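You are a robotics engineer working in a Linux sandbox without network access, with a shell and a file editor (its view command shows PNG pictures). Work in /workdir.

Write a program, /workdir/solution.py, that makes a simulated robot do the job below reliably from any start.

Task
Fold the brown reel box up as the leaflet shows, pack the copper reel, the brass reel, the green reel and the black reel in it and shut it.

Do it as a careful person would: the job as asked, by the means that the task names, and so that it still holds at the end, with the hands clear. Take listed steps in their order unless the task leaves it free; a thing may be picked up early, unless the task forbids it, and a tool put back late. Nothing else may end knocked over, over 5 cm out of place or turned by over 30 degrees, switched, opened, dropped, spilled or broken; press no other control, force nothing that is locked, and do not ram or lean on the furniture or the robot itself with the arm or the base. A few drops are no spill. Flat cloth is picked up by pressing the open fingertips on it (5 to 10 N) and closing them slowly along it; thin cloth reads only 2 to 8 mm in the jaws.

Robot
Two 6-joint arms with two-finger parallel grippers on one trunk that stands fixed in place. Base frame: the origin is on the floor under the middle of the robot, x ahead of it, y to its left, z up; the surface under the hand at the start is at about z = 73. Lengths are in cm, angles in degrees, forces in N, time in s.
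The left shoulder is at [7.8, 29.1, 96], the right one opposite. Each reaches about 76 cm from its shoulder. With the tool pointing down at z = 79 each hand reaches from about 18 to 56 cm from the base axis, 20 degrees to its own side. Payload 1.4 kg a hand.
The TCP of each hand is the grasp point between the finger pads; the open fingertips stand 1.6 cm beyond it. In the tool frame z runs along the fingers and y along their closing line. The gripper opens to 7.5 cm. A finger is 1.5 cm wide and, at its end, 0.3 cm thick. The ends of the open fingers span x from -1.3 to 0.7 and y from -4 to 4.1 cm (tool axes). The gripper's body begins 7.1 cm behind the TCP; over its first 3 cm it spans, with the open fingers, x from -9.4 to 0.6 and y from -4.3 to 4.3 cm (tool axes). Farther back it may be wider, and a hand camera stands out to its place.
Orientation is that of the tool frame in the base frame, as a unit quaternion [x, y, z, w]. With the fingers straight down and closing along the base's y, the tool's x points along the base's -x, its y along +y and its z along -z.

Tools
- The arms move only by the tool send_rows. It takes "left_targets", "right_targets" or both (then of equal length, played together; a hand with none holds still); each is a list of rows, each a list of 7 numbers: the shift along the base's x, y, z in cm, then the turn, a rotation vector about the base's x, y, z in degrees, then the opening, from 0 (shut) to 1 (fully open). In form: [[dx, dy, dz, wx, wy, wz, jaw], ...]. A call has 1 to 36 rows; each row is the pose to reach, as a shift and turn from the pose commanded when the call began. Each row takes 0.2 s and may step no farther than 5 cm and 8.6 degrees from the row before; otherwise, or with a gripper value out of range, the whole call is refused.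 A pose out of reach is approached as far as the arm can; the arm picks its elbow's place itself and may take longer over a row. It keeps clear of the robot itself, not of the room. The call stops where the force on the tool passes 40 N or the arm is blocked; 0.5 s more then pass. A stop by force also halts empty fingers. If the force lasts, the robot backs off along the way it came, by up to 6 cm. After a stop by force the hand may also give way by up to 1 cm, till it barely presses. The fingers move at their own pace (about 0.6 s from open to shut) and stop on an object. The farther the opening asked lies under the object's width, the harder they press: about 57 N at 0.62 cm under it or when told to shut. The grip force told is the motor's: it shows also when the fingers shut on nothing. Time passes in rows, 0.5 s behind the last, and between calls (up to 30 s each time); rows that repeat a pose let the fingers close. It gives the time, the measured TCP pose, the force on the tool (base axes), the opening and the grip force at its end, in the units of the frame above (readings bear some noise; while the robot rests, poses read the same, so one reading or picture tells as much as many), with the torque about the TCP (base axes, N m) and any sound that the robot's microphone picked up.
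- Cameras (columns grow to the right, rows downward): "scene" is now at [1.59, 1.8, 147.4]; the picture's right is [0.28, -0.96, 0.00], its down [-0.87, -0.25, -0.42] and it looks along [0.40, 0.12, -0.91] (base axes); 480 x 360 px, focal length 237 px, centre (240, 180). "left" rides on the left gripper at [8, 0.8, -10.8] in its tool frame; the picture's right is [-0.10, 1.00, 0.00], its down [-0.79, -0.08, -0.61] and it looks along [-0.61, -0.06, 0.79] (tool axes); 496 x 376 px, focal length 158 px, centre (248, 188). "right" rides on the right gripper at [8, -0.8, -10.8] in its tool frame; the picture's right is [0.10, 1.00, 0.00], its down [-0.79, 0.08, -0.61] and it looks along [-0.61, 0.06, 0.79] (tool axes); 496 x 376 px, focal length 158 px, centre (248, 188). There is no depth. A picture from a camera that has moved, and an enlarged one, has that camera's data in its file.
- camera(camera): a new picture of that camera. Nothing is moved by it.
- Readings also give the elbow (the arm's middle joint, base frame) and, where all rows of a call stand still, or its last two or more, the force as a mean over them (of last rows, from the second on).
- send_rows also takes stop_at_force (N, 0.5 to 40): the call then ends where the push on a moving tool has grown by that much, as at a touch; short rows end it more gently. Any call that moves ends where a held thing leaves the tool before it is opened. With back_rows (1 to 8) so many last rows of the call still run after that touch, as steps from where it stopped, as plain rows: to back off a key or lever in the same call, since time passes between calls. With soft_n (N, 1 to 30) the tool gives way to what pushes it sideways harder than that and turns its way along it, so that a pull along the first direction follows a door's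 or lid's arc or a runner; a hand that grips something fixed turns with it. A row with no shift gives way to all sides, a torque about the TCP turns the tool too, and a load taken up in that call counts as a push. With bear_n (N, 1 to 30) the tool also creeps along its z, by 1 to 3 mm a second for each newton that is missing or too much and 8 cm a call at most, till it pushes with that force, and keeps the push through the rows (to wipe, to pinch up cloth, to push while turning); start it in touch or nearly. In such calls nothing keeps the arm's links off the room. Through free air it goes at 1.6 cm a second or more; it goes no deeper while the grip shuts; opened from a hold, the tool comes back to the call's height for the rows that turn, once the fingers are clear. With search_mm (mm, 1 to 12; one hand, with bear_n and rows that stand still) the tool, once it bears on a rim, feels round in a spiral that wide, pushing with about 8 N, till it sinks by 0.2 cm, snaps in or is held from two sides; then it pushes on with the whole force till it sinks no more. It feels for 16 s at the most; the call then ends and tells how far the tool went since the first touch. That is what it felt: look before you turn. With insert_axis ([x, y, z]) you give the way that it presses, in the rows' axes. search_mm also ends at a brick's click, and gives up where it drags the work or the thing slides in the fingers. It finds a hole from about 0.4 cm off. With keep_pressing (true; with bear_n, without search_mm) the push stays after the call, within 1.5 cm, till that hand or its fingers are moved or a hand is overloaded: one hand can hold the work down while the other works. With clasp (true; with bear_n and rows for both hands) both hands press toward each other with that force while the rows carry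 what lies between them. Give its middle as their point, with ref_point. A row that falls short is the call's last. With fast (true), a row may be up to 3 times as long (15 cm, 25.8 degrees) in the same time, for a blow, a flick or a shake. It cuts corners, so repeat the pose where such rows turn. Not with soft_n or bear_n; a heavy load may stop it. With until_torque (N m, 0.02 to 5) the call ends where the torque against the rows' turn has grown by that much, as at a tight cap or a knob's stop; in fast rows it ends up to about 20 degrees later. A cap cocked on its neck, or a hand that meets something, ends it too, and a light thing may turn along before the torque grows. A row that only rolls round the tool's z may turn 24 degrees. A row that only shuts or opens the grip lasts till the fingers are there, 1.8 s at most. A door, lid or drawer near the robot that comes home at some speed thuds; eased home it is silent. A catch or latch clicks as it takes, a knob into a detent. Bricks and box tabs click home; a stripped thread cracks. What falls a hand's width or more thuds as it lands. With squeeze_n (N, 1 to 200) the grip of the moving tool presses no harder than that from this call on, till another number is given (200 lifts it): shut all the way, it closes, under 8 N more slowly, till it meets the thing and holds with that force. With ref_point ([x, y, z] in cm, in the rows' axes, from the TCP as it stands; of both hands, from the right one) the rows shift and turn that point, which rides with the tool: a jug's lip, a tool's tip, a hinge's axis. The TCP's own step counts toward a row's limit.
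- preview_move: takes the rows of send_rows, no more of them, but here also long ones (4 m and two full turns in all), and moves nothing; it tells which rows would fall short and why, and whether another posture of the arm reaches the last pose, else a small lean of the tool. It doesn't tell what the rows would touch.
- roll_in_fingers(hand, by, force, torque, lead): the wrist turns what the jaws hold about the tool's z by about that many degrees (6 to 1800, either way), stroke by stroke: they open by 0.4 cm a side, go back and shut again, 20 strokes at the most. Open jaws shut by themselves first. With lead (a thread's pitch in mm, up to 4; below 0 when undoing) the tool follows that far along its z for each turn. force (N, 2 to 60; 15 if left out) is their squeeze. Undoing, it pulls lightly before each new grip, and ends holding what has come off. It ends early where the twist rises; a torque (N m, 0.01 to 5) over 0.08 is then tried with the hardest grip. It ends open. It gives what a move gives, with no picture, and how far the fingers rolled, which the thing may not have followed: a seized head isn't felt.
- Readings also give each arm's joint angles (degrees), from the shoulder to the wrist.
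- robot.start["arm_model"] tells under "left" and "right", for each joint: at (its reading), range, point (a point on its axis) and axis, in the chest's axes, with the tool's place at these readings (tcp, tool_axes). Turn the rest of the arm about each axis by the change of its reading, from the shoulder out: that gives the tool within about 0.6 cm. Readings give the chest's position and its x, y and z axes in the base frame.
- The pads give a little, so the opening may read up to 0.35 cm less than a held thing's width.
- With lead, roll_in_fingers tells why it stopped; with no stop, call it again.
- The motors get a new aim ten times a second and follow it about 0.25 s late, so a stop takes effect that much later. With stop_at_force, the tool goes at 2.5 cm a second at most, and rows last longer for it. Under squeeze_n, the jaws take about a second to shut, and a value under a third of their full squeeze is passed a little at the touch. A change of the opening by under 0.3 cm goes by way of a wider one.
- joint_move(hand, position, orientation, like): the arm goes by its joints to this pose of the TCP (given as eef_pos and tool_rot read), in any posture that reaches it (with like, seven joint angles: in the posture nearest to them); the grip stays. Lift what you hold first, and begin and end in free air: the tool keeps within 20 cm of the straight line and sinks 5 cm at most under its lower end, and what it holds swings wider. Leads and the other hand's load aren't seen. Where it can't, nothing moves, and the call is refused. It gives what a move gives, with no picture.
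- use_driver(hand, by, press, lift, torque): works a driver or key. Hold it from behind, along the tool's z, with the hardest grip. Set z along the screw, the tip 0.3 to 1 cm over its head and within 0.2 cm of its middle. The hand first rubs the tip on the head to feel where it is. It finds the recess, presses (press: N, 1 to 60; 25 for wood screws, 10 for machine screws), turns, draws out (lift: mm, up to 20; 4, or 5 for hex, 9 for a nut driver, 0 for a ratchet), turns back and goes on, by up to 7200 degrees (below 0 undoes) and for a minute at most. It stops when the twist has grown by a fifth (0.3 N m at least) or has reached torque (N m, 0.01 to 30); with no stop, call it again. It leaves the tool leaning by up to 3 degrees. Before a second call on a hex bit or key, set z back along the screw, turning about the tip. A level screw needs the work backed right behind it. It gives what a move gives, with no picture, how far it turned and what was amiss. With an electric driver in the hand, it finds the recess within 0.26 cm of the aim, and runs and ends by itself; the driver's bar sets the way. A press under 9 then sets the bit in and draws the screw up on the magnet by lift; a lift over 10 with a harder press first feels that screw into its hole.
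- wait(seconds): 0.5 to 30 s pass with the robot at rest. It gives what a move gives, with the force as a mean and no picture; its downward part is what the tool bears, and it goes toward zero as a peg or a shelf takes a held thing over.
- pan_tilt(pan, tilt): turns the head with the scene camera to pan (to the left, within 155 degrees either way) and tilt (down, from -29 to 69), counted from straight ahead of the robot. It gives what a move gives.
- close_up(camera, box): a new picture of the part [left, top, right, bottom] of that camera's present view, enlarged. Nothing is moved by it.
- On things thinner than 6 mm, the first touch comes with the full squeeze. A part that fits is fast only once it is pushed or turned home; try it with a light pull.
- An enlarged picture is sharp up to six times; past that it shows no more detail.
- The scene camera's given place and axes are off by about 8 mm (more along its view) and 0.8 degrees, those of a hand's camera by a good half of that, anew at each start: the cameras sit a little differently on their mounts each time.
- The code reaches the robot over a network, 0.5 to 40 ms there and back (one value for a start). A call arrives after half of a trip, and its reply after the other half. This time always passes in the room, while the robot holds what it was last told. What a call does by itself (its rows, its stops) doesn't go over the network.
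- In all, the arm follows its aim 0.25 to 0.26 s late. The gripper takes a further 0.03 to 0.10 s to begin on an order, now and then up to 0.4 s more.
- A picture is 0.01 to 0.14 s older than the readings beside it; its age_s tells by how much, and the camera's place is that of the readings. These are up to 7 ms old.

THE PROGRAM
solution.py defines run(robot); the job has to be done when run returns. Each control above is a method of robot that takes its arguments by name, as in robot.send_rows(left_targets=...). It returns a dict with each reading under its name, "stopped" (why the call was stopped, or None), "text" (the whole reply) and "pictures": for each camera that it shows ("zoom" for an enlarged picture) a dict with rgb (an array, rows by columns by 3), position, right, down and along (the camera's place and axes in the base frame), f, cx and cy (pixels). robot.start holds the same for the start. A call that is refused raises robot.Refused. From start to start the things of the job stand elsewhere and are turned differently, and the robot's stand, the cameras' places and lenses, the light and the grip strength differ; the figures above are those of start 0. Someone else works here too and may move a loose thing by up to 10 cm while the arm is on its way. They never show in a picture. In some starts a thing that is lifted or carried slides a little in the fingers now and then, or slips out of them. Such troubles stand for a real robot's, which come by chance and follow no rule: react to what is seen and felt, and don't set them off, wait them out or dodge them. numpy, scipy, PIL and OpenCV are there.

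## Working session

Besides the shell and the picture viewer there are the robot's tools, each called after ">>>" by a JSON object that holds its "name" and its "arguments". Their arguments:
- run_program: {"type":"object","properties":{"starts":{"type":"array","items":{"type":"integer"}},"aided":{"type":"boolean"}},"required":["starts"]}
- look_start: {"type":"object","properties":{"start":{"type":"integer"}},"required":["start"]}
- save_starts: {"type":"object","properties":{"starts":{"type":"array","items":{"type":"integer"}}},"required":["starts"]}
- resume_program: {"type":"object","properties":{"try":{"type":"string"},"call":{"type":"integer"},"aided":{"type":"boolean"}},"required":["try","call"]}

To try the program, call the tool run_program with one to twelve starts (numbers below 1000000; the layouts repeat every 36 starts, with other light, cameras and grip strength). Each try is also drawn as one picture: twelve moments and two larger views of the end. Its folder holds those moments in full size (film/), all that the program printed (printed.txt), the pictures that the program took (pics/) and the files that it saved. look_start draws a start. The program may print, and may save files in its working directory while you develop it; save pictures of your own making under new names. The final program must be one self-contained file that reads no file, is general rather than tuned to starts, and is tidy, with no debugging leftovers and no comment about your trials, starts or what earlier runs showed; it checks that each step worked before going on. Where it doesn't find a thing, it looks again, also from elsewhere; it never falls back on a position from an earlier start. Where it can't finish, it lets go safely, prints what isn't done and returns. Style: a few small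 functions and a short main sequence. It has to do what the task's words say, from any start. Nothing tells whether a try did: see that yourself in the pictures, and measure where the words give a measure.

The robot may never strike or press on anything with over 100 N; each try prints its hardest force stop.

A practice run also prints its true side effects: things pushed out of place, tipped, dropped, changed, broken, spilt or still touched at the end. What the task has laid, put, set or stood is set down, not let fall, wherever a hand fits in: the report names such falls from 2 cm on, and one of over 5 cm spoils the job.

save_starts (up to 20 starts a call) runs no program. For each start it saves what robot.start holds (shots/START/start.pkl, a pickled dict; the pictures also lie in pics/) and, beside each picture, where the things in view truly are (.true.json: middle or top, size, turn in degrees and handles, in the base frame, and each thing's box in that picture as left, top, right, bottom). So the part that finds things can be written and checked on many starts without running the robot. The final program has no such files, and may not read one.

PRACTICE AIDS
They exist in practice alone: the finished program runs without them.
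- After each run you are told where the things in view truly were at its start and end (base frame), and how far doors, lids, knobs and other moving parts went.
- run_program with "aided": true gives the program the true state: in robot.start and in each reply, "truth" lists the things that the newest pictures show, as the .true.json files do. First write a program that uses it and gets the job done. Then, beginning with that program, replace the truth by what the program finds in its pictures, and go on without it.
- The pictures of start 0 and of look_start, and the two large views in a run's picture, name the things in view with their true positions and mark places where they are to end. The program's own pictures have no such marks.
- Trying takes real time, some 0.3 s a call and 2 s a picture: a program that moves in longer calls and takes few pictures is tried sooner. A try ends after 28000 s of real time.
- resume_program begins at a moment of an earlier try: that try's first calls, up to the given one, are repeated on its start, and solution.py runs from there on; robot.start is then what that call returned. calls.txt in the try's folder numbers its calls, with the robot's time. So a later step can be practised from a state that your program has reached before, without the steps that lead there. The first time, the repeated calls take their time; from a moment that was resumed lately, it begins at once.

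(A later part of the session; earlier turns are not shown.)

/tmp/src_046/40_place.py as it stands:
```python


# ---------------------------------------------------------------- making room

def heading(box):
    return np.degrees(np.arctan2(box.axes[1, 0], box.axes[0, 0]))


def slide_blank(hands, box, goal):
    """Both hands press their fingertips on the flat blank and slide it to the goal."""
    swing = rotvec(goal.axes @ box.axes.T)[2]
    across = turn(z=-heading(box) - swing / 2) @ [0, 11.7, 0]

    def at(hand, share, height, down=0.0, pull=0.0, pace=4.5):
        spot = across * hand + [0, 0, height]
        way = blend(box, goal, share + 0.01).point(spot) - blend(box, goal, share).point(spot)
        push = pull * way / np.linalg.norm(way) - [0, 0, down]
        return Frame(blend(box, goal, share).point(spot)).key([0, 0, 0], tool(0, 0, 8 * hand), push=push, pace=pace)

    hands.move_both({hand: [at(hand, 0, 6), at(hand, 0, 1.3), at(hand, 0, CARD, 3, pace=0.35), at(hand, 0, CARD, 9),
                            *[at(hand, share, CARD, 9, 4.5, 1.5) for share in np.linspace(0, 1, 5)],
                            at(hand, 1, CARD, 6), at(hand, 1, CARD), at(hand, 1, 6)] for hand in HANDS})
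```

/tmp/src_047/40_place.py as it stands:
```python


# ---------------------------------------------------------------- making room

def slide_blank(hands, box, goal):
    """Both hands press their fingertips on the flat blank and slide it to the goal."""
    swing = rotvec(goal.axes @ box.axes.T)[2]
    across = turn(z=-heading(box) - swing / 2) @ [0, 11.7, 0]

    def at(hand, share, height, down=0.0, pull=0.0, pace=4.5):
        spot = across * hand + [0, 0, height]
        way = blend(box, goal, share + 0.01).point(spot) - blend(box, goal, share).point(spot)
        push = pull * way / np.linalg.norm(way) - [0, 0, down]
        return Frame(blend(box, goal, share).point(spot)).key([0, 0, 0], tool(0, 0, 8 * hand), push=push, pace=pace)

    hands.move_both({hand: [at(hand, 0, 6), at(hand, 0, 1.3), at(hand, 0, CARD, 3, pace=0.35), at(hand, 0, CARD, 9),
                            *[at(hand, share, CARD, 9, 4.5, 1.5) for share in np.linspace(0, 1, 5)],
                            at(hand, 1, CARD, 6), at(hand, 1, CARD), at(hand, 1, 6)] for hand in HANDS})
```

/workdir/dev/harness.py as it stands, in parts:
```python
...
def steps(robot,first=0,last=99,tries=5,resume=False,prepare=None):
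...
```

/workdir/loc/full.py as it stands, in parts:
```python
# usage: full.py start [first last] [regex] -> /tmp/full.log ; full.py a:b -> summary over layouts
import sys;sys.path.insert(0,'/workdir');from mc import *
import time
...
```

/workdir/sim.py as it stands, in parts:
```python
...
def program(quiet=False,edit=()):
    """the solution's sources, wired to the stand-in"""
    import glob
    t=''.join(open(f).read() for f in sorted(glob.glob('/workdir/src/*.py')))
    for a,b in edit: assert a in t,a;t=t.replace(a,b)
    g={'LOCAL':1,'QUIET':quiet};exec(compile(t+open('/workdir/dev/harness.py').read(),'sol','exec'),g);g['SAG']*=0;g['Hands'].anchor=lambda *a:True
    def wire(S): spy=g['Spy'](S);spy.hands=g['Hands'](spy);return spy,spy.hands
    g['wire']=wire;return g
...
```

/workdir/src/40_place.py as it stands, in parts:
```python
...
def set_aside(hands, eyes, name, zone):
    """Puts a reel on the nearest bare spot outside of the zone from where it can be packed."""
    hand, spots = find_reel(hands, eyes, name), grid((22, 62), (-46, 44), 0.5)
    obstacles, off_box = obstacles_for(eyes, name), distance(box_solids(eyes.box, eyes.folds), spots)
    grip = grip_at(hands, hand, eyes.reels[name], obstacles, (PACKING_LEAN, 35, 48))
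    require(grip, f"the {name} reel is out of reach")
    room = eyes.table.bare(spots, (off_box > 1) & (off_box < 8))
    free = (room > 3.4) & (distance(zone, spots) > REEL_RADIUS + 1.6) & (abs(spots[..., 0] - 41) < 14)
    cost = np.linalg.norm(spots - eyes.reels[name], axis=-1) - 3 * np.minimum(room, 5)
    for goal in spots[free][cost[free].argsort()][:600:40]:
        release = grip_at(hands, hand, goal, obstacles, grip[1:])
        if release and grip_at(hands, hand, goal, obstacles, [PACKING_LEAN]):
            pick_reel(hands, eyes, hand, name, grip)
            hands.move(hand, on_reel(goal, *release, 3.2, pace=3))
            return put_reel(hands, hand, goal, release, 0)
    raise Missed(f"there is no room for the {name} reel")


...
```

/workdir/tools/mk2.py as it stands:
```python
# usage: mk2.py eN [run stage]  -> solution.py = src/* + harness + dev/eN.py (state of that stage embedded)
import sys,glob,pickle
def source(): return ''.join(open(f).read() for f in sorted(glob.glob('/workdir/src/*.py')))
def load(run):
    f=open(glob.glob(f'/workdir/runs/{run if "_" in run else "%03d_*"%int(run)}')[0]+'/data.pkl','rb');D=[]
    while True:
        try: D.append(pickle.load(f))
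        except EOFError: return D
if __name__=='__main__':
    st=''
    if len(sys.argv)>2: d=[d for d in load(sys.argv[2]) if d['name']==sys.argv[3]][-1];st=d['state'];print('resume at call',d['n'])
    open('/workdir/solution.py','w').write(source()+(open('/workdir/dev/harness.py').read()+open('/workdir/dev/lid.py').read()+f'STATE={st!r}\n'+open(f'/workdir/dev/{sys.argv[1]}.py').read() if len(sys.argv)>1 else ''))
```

```bash
cd /workdir; sed -i 's/(PACKING_LEAN, 35, 48))/(PACKING_LEAN, 35, 48, 0, -20))/' src/40_place.py; cat > loc/g1.py <<'E'
import sys;sys.path.insert(0,'/workdir');from mc import *
import time
g=program(True);S=Sim();spy,H=g['wire'](S)
t=time.time()
for x in (19,21,23,25,28,32,40,50,55,60,64,68,72):
    print('%3d'%x,*['%9s'%(str(g['grip_at'](H,1,(x,y),[],(22,35,48,0,-20))).replace('np.int64','').replace('(','').replace(')','')) for y in (5,12,20,28,36,42)])
print(time.time()-t)
E
python3 loc/g1.py; python3 loc/full.py 0; cut -c1-220 /tmp/full.log | head -70
```

```text
 19      None      None      None      None      None      None
 21    0, -20    0, -20    0, -20    0, -20    0, -20    0, -20
 23   -90, 22   -90, 22   -90, 22   -90, 22    -90, 0    -60, 0
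 25   -75, 22   -75, 22   -75, 22   -75, 22   -60, 22   -45, 22
 28   -60, 22   -60, 22   -60, 22   -60, 22   -60, 22   -30, 22
 32     0, 22     0, 22     0, 22     0, 22     0, 22     0, 22
 40     0, 22     0, 22     0, 22     0, 22     0, 22     0, 22
 50     0, 22     0, 22     0, 22     0, 22     0, 22     0, 22
 55     0, 22     0, 22     0, 22     0, 22     0, 22     0, 22
 60     0, 35     0, 22     0, 22     0, 22     0, 22     0, 22
 64   -15, 35     0, 35     0, 35     0, 35     0, 35     0, 35
 68     0, 48     0, 48     0, 35     0, 35     0, 35     0, 35
 72      None   -15, 48     0, 48     0, 48     0, 48     0, 48
3.6470091342926025
0:FAIL['5:the inner wall is not down', '5:the box is not to be seen as', '5:the box is not to be seen as']t254 29.203088760375977
#3 withdraw t=2 box(38.1,4.8,0.0;-6/0) |l F8 w7.50 |r F8 w7.50 
   reels co(19.8,-11.7,-0.0):? br(21.8,30.1,-0.0):0.6 gr(32.0,-16.0,-0.0):0.9 bl(53.9,26.8,-0.0):0.6
#6 measure t=5 |l F6 w7.50 |r F6 w7.50 
#9 measure t=7 |l F8 w7.50 |r F8 w7.50 
#12 measure t=10 |l F6 w7.50 |r F7 w7.50 
#15 measure t=12 |l F6 w7.50 |r F7 w7.50 
#18 measure t=14 |l F7 w7.50 |r F7 w7.50 !!ik left [15, 21, 107, 58, 76, -116] 0.0 
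#21 withdraw t=19 |l F8 w7.50 |r F8 w7.50 !!ik left [14, 18, 97, 71, 76, -117] 0.1 
   reels co(19.8,-11.7,-0.0):0.2 br(21.8,30.1,-0.0):0.1 gr(32.0,-16.0,-0.0):0.2 bl(53.9,26.8,-0.0):0.2
   see measure [1.] err -0.1,-0.0,-0.1
== 1 (call 23) 
   see place_box [1.] err -0.1,-0.0,-0.1
#25 withdraw t=20 |l e0.0,0.4,-0.0 F4 w7.50 |r e0.1,-0.4,0.1 F4 w7.50 
   reels co(19.8,-11.7,-0.0):0.2 br(21.8,30.1,-0.0):0.1 gr(32.0,-16.0,-0.0):0.2 bl(53.9,26.8,-0.0):0.2
#27 pick_reel t=22 |r F7 w7.20 
#29 pick_reel t=25 |r F5 w4.79/57 copper:r_tipp=57 copper:r_tipn=56 GAP-0.1,r_cam,plate
#30 set_aside t=27 |r F7 w4.79/57 copper:r_tipp=57 copper:r_tipn=56
#31 put_reel t=28 |r e0.6,-0.2,0.2 F6 w4.78/57 copper:r_tipp=57 copper:r_tipn=57
#32 put_reel t=30 |r e0.1,-0.4,0.0 F3 w5.50 copper:r_tipp=56 copper:r_tipn=56
#33 withdraw t=33 |l e0.1,0.5,-0.2 F0 w7.50 |r F7 w7.50 
   reels co(30.2,-26.3,-0.0):0.2 br(21.8,30.1,-0.0):0.1 gr(32.0,-16.0,-0.0):0.2 bl(53.9,26.8,-0.0):0.2
   see place_box [1.] err -0.1,-0.0,-0.1
#36 slide_box t=40 box(34.6,4.3,0.0;-2/0) |l F3 w-0.05 |r e0.1,0.4,0.4 F2 w-0.05 LS:l_tipp=28 RS:r_tipn=17
   see place_box [1.] err -0.1,0.0,-0.1
#38 slide_box t=44 box(33.8,4.1,0.0;-1/0) |l F3 w-0.05 |r e0.1,0.4,0.4 F2 w-0.05 LS:l_tipp=13 RS:r_tipn=13
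   see place_box [0.99] err -0.1,0.0,-0.1
#40 start_side t=48 |l F24 w5.88/15 |r e0.2,-0.3,0.4 F2 w7.50 l_tipp:table=22 B:l_tipn=22 LS:l_tipp=16
#41 start_side t=51 LS=30 |l e0.0,1.0,0.1 F24 w4.82/15 B:l_tipn=22 LS:l_tipp=20 LS:l_tipn=20
#42 start_side t=52 box(33.8,3.3,0.0;-1/0) LS=18 |l e-0.1,0.7,0.2 F6 w4.32/2 LS:l_tipp=20 LS:l_tipn=20 B:l_tipn=2
#43 start_side t=53 LS=10 |l F7 w7.40 
   see fold_side [0.99] err -0.1,0.0,-0.1 LS=8/10
#45 raise_side t=56 |l F3 w-0.05 |r e-0.5,-0.2,0.1 F20 w-0.02 B:r_tipn=19
#46 raise_side t=60 LS=143 LF=-8 LB=-9 |l e-0.1,0.4,0.5 F21 w-0.05 B:r_tipn=19 LS:l_tipn=16 B:LF=65 B:LB=69 FW:LF=15 BW:LB=18
#47 raise_side(w) t=65 LF=-10 LB=-10 B:LF=77 B:LB=80 B:r_tipn=19 FW:LF=8 BW:LB=11 LS:l_tipn=17
#48 raise_side t=67 LS=85 LF=0 LB=-0 |l F7 w-0.05 B:LF=75 B:LB=79 B:r_tipn=19 FW:LF=6 BW:LB=8 LS:l_tipn=17
#49 withdraw t=70 LS=84 |l F4 w7.50 |r F4 w7.50 B:r_tipn=17
   see fold_side [1.   1.   0.74] err -0.1,0.0,-0.1 LS=84/84
== 2 (call 50) LS=84 LF=-0 LB=-0
   see place_box [1.] err -0.1,0.0,-0.1
#52 start_side t=74 |l e0.2,0.4,0.5 F1 w7.50 |r F24 w5.74/13 r_tipn:table=22 B:r_tipp=22 RS:r_tipn=15
#53 start_side t=77 RS=30 |r e-0.2,-1.0,0.1 F24 w4.80/15 B:r_tipp=22 RS:r_tipn=20 RS:r_tipp=20
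#54 start_side t=78 RS=19 |r e-0.2,-1.1,0.3 F6 w4.33/2 RS:r_tipp=21 RS:r_tipn=20
#55 start_side t=79 box(33.9,3.7,0.0;-1/0) RS=10 |r F7 w7.40 
   see fold_side [0.99] err -0.1,0.0,-0.0 RS=9/10
#57 raise_side t=82 |l e-0.4,0.0,0.1 F20 w-0.02 |r F4 w-0.05 B:l_tipp=19
#58 raise_side t=85 RS=143 RF=-8 RB=-9 |r e0.4,-0.1,0.7 F20 w-0.05 B:l_tipp=19 RS:r_tipp=15 B:RF=67 B:RB=70 FW:RF=15 BW:RB=18
#59 raise_side(w) t=90 RF=-10 RB=-11 B:RF=83 B:RB=86 B:l_tipp=19 FW:RF=9 BW:RB=10 RS:r_tipp=16
#60 raise_side t=92 RS=86 RF=0 RB=-1 |r F7 w-0.05 B:RF=82 B:RB=85 B:l_tipp=19 FW:RF=6 BW:RB=6 RS:r_tipp=16
#61 withdraw t=95 RS=84 |l F4 w7.50 |r F4 w7.50 B:l_tipp=16
   see fold_side [1.   1.   0.71] err -0.1,0.0,-0.1 RS=84/84
== 3 (call 62) LS=84 LF=-0 LB=-0 RS=84 RF=-0 RB=-1
   see place_box [1.] err -0.1,0.0,-0.1
#64 fold_ears t=99 |r e-0.5,-0.2,0.1 F20 w-0.05 B:r_tipn=19
   see fold_ears [0.99] err -0.1,0.0,-0.1
#66 roll_ear t=104 LS=86 LF=38 |l e0.5,-0.2,-0.0 F8 w0.37/57 !!ik left [30, 25, 129, 40, 58, -117] 0.1 B:r_tipn=19 LF:l_tipn=58 LF:l_tipp=56 LF:l_finn=6
#67 roll_ear t=108 box(33.6,4.1,0.0;1/0) LF=132 |l e-0.8,-0.1,-0.0 F5 w0.41/57 B:r_tipn=20 LF:l_tipp=83 LF:l_tipn=58 LS:l_finp=55 LF:l_finp=15
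#68 roll_ear(w) t=110 LS=85 LF=134 B:r_tipn=17 LS:l_finp=49 LF:l_tipp=77 LF:l_finp=28 LF:l_tipn=58
#69 roll_ear t=112 LS=81 LF=73 |l F5 w3.00 B:r_tipn=17 LS:l_finp=38 LF:l_tipp=27 LF:l_finp=26 LF:l_tipn=27
   see fold_ears [0.99] err -0.1,0.0,-0.1
#71 roll_ear t=116 LS=88 |l F7 w0.37/57 B:r_tipn=17 LB:l_tipp=57 LB:l_tipn=57
#72 roll_ear t=121 LB=153 |l F8 w0.37/57 !!ik left [36, 29, 119, 31, 88, -116] 0.1 B:r_tipn=18 LB:l_tipp=57 LB:l_tipn=58
#73 roll_ear(w) t=126 B:r_tipn=17 LB:l_tipp=57 LB:l_tipn=57
#74 roll_ear t=128 LS=83 LB=91 |l F3 w3.00 B:r_tipn=17 LB:l_tipp=22 LB:l_tipn=21
#75 withdraw t=133 |l F7 w7.50 |r F4 w7.50 B:r_tipn=16
== 4 (call 75) LS=84 LF=72 LB=90 RS=84 RF=-0 RB=-1
   see place_box [1.] err -0.1,0.0,-0.1
#77 fold_ears t=136 LB=90 |l e-0.4,0.0,0.1 F20 w-0.05 B:l_tipp=20
   see fold_ears [0.99] err -0.1,-0.0,-0.1
#79 roll_ear t=141 RS=87 RF=38 |r e0.5,0.1,0.1 F8 w0.37/57 B:l_tipp=21 RF:r_finn=2 RF:r_tipp=58 RF:r_tipn=56 RF:r_finp=5
#80 roll_ear t=145 box(33.4,3.8,0.0;-1/0) RF=132 |r e-0.8,0.1,0.1 F4 w0.41/57 B:l_tipp=23 RF:r_tipp=59 RF:r_tipn=91 RS:r_finn=59 RF:r_finn=10
```

```bash
cd /workdir; cut -c1-260 /tmp/full.log | sed -n '/== 5/,$p'; python3 loc/full.py 0:12 5 6
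```

```text
== 5 (call 88) LS=84 LF=72 LB=89 RS=84 RF=72 RB=90
   see place_box [1.] err -0.1,0.0,-0.1
#90 tip_tray t=174 |l F3 w0.37/57 |r F5 w-0.05 LS:l_tipp=57 LS:l_tipn=57
#91 tip_tray t=175 box(35.4,3.8,4.8;-1/45) BW=45 |l F15 w0.37/57 LS:l_tipp=57 LS:l_tipn=57
   see fold_front [1.   0.55 0.53] err -2.1,0.1,-0.1 BW=46/45 tip=45
#93 lift_front t=177 LS=82 |r F4 w-0.05 LS:l_tipp=57 LS:l_tipn=57
#94 lift_front t=181 box(33.6,3.8,0.0;0/0) RS=79 LS=89 RF=87 LF=89 FW=81 WT=5 IW=4 BW=17 |l F14 w0.37/57 |r e0.8,0.2,0.4 F5 w-0.05 LS:l_tipp=57 LS:l_tipn=58 IW:r_tipn=3 FW:LF=3
#95 roll_front t=185 RS=90 RF=89 FW=89 WT=103 IW=54 |r e2.3,0.7,0.8 F8 w-0.05 FW:LF=6 IW:r_tipn=5 LS:l_tipp=57 LS:l_tipn=57 RF:WT=14 IW:r_tipp=23 LF:WT=13 IW:LF=9 IW:RF=8 IW:r_finp=3
#96 roll_front t=186 |l F7 w0.37/57 LF:WT=4 RF:WT=5 IW:LF=2 IW:RF=2 IW:r_tipp=4 IW:r_finp=2 LS:l_tipp=57 LS:l_tipn=57
#97 roll_front t=187 box(31.9,3.4,0.0;-2/0) IW=49 |l F5 w2.50 LF:WT=2 RF:WT=4 IW:RF=2 IW:r_tipp=3 LS:l_tipp=57 LS:l_tipn=57 IW:r_finp=2
   see fold_front [1.] err -0.1,-0.0,-0.1 BW=16/17
#99 press_front t=188 box(29.5,3.4,0.0;-4/0) WT=98 IW=43 |r e1.0,0.7,0.6 F6 w-0.01 LF:WT=2 RF:WT=3 IW:RF=2 IW:r_tipp=3
#100 press_front t=191 WT=95 |l e0.2,0.9,-1.7 F9 w-0.05 IW:LF=2 IW:r_tipp=2 LS:l_tipp=6
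#101 press_front t=192 IW=46 |l e0.3,0.7,-2.0 F18 w-0.05 LF:WT=3 IW:LF=2 IW:r_tipp=2 LS:l_tipp=13
#102 press_front t=193 box(29.2,3.4,0.2;-4/1) WT=93 |r e0.9,0.7,0.9 F2 w-0.05 LF:WT=4 IW:LF=2 IW:r_tipp=2 LS:l_tipp=13 LS:l_finp=4
#103 press_front t=194 box(27.6,3.5,0.0;-5/0) RS=88 FW=81 WT=80 IW=36 |l F2 w-0.05 FW:LF=2 LF:WT=4 IW:LF=2 IW:r_tipp=2 LS:l_tipp=10 LS:l_finp=10 IW:l_tipn=3 IW:l_tipp=3
!!! MISSED fold the front wall over the ears the inner wall is not down
#104 withdraw t=198 RS=83 LS=83 RF=81 LF=81 FW=49 WT=57 IW=25 |l F7 w7.50 |r F5 w7.50 IW:r_finp=2
   see place_box [0.68 0.6 ] err -0.2,-0.2,0.6 BW=16/17
#107 withdraw t=200 |l F8 w7.50 |r F8 w7.50 
   reels co(30.2,-26.3,-0.0):0.2 br(21.8,30.1,-0.0):0.1 gr(32.0,-16.0,-0.0):0.2 bl(53.9,26.8,-0.0):0.2
#109 pick_reel t=202 |r F7 w7.20 
#111 pick_reel t=205 |r F6 w4.72/57 green:r_tipp=58 green:r_tipn=58 GAP1.7,r_cam,plate
#112 set_aside t=206 |r F7 w4.72/57 green:r_tipp=57 green:r_tipn=57
#113 put_reel t=208 |r F7 w4.72/57 green:r_tipp=57 green:r_tipn=57
#114 put_reel t=210 |r F4 w5.50 green:r_tipp=57 green:r_tipn=57
#115 withdraw t=213 |l e-0.2,0.4,-0.1 F0 w7.50 |r F8 w7.50 
   reels co(30.2,-26.3,-0.0):0.2 br(21.8,30.1,-0.0):0.1 gr(39.9,-17.5,-0.0):0.2 bl(53.9,26.8,-0.0):0.2
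   see place_box [0.6 0.6] err -0.2,-0.0,0.0 BW=17/17
#119 slide_box t=220 box(30.8,3.1,0.0;-5/0) RS=80 RF=79 RB=56 LB=60 BW=11 |l e0.2,-0.2,0.4 F2 w-0.05 |r e0.2,0.2,0.4 F2 w-0.05 FW:LF=2 FW:RF=2 RB:r_finn=15 B:l_tipp=23 B:r_tipn=15 BW:RB=5 LB:l_finp=9 GAP0.3,r_cam,plate
   see place_box [0.72] err -2.5,-0.6,-0.3 BW=23/11
#121 slide_box t=224 box(33.5,3.3,0.0;-4/0) RB=58 |l e0.2,-0.2,0.4 F2 w-0.05 |r e0.1,0.3,0.4 F2 w-0.05 B:l_tipp=27 B:r_tipn=20 GAP1.3,r_cam,plate
   see place_box [0.77] err -2.3,0.2,-0.1 BW=21/11
#123 slide_box t=228 box(34.5,2.9,0.0;-3/0) LS=82 LF=80 |l e0.3,-0.1,0.4 F2 w-0.05 |r e0.1,0.3,0.4 F2 w-0.05 B:r_tipn=18 B:l_tipp=19
   see place_box [0.82] err -2.3,0.1,-0.1 BW=20/11
#125 slide_box t=232 box(35.0,2.8,0.0;-3/0) |l e0.3,-0.1,0.4 F2 w-0.05 |r e0.1,0.3,0.4 F2 w-0.05 B:l_tipp=20 B:r_tipn=18
   see place_box [0.81] err -2.2,0.1,-0.1 BW=20/11
#127 tip_tray t=235 |l F3 w0.37/57 |r F5 w-0.05 LS:l_tipn=57 LS:l_tipp=57
#128 tip_tray t=237 box(37.4,2.4,4.5;-4/42) RS=73 LS=80 RF=74 RB=69 LB=76 BW=42 |l e0.8,-0.3,1.4 F17 w0.37/57 LS:l_tipp=59 LS:l_tipn=57 BW:LB=13
   see fold_front [0.75 0.38 0.39] err -1.9,0.4,-0.6 BW=43/42 tip=43
#130 lift_front t=239 |r F5 w-0.05 LS:l_tipp=57 LS:l_tipn=57
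#131 lift_front t=243 box(35.0,2.7,0.2;-3/2) RS=78 LS=89 RF=77 LF=86 RB=59 LB=61 BW=6 |l F17 w0.37/57 |r e1.5,0.1,0.5 F4 w-0.05 BW:LB=2 LS:l_tipp=57 LS:l_tipn=58
#132 roll_front t=247 box(35.0,2.8,0.1;-3/0) RS=82 RF=33 LF=73 FW=0 |r e-0.7,-1.6,-0.9 F6 w-0.05 FW:RF=7 BW:LB=2 LS:l_tipp=57 LS:l_tipn=57 IW:r_finp=3 RF:r_tipp=9 RF:WT=5 RF:r_finp=6 FW:r_tipn=11
#133 roll_front t=247 BW=4 |l F7 w0.37/57 FW:r_tipn=5 BW:LB=2 LS:l_tipp=58 LS:l_tipn=57
#134 roll_front t=249 box(35.1,2.9,0.6;-4/5) RS=79 LS=85 RF=38 FW=5 BW=13 |l F5 w2.50 FW:r_tipn=4 BW:LB=2 LS:l_tipp=58 LS:l_tipn=56
   see fold_front [0.29 0.31] err -2.3,0.0,0.4
!!! MISSED fold the front wall over the ears the box is not to be seen as it should be
#137 withdraw t=253 box(35.2,3.0,0.0;-4/0) RS=73 RF=45 RB=58 FW=19 |l F7 w7.50 |r F5 w7.50 FW:r_tipn=3 FW:r_tipp=2
   see place_box [0.21 0.18] err -2.4,-0.1,0.7
!!! MISSED fold the front wall over the ears the box is not to be seen as it should be
#140 withdraw t=254 |l F4 w7.50 |r F3 w7.50 
0:FAIL['5:the inner wall is not down', '5:the inner wall is not down', '5:the box is not to be seen as']t81!r_cam,plate0.4 | 1:FAIL['5:stopped: the force passed it', '5:the box is not to be seen as', '5:the box is not to be seen as']t40!stop!cam | 2:okt27 | 3:FAIL['5:stopped: the force passed it', '5:stopped: the force passed it', '5:the box does not slide into ']t80!stop | 4:okt27 | 5:FAIL['5:stopped: the force passed it', '5:the box is not to be seen as', '5:the box is not to be seen as']t44!stop | 6:FAIL['5:the inner wall is not down', '5:the box is not to be seen as', '5:the box is not to be seen as']t33 | 7:okt27 | 8:okt27 | 9:okt27 | 10:FAIL['5:stopped: the force passed it', '5:stopped: the force passed it', '5:the box is not to be seen as']t37!stop | 11:okt27 | 
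```

```bash
cd /workdir; cat > dev/all.py <<'E'
def run(robot): print(steps(robot,tries=2),steps.misses)
E
python3 tools/mk2.py all; (python3 loc/full.py 0:36 0 2 > /tmp/first.txt 2>&1 &)
```

```text
(no output)
```

>>> {"name": "run_program", "arguments": {"starts": [0], "aided": true}}

```text
start 0: the program ran to its end; ended at 494 s after 249 calls; force stops 0; side effects: none; picture: runs/048_start0/film.png
truly, at the start (base frame, cm): brown reel box middle [38.1, 4.8, 73.1], turned -96.0 degrees; copper reel middle [19.8, -11.7, 74.0], turned -4.0 degrees; brown reel box inside top [38.3, 4.8, 73.3], turned -96.0 degrees; brass reel middle [21.8, 30.1, 74.0], turned -62.0 degrees; green reel middle [32.0, -16.0, 74.0], turned -86.0 degrees; black reel middle [53.9, 26.8, 74.0], turned -71.0 degrees; brown reel box right side middle [36.9, -6.9, 73.1], turned to 0.0 degrees (shut 90.0, open 0.0); brown reel box right front ear middle [27.7, -5.9, 73.1], turned to -0.0 degrees (shut 90.0, open 0.0); brown reel box right back ear middle [46.0, -7.8, 73.1], turned to 0.0 degrees (shut 90.0, open 0.0); brown reel box front wall middle [28.9, 5.7, 73.1], turned to -0.0 degrees (shut 90.0, open 0.0); brown reel box left front ear middle [30.1, 17.4, 73.1], turned to -0.0 degrees (shut 90.0, open 0.0); brown reel box wall top middle [26.1, 6.0, 73.1], turned to -0.0 degrees (shut 90.0, open 0.0); brown reel box inner wall middle [23.2, 6.3, 73.1], turned to -0.0 degrees (shut 90.0, open 0.0); brown reel box left side middle [39.3, 16.4, 73.1], turned to 0.0 degrees (shut 90.0, open 0.0); brown reel box back wall middle [47.3, 3.8, 73.1], turned to -0.0 degrees (shut 90.0, open 0.0); brown reel box right lid wing middle [55.1, -7.7, 73.1], turned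 to 0.0 degrees (shut 90.0, open 0.0)
truly, at the end (base frame, cm): black reel middle [34.2, -3.2, 74.3], turned 16.0 degrees; slide block middle [48.0, -28.5, 73.8], turned 0.0 degrees; brown reel box wall top middle [36.7, -7.6, 78.3], turned to 80.5 degrees (shut 90.0, open 0.0); brown reel box front wall middle [36.8, -8.0, 75.7], turned to 89.6 degrees (shut 90.0, open 0.0); wire guide middle [33.5, -52.5, 74.8], turned -90.0 degrees; brown reel box inner wall middle [36.7, -7.3, 75.8], turned to 99.7 degrees (shut 90.0, open 0.0); brown reel box lid flap middle [36.6, -6.9, 75.5], turned to 83.0 degrees (shut 90.0, open 0.0); brown reel box back wall middle [35.1, 5.4, 75.7], turned to 87.7 degrees (shut 90.0, open 0.0); brown reel box left side middle [26.9, -2.5, 75.7], turned to 90.0 degrees (shut 90.0, open 0.0); brown reel box left lid wing middle [27.3, -1.9, 76.0], turned to 90.7 degrees (shut 90.0, open 0.0); clamp bar middle [26.5, -57.0, 73.6], turned 0.0 degrees; wire guide middle [33.5, -58.0, 74.8], turned -90.0 degrees; brown reel box lid middle [35.9, -0.6, 77.9], turned to 95.4 degrees (shut 90.0, open 0.0); brown reel box right side middle [45.0, -0.2, 75.7], turned to 89.8 degrees (shut 90.0, open 0.0); axle pin middle [34.4, -64.5, 76.3], turned -90.0 degrees; axle pin middle [38.2, -64.5, 76.3], turned -90.0 degrees
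truly, parts that move: brown reel box right side turns from 90 (shut) to 0 (open) degrees: 0 at the start, 0 to 143.8 on the way, 89.8 at the end; brown reel box right front ear turns from 90 (shut) to 0 (open) degrees: -0 at the start, -20.8 to 140.2 on the way, 89.6 at the end; brown reel box right back ear turns from 90 (shut) to 0 (open) degrees: 0 at the start, -20.8 to 154 on the way, 89.7 at the end; brown reel box front wall turns from 90 (shut) to 0 (open) degrees: -0 at the start, -0 to 90.5 on the way, 89.6 at the end; brown reel box left front ear turns from 90 (shut) to 0 (open) degrees: -0 at the start, -25.5 to 141.7 on the way, 89.6 at the end; brown reel box wall top turns from 90 (shut) to 0 (open) degrees: -0 at the start, -0 to 82.1 on the way, 80.5 at the end; brown reel box inner wall turns from 90 (shut) to 0 (open) degrees: -0 at the start, -0 to 108.9 on the way, 99.7 at the end; brown reel box left side turns from 90 (shut) to 0 (open) degrees: 0 at the start, 0 to 145.5 on the way, 90 at the end
True []
```

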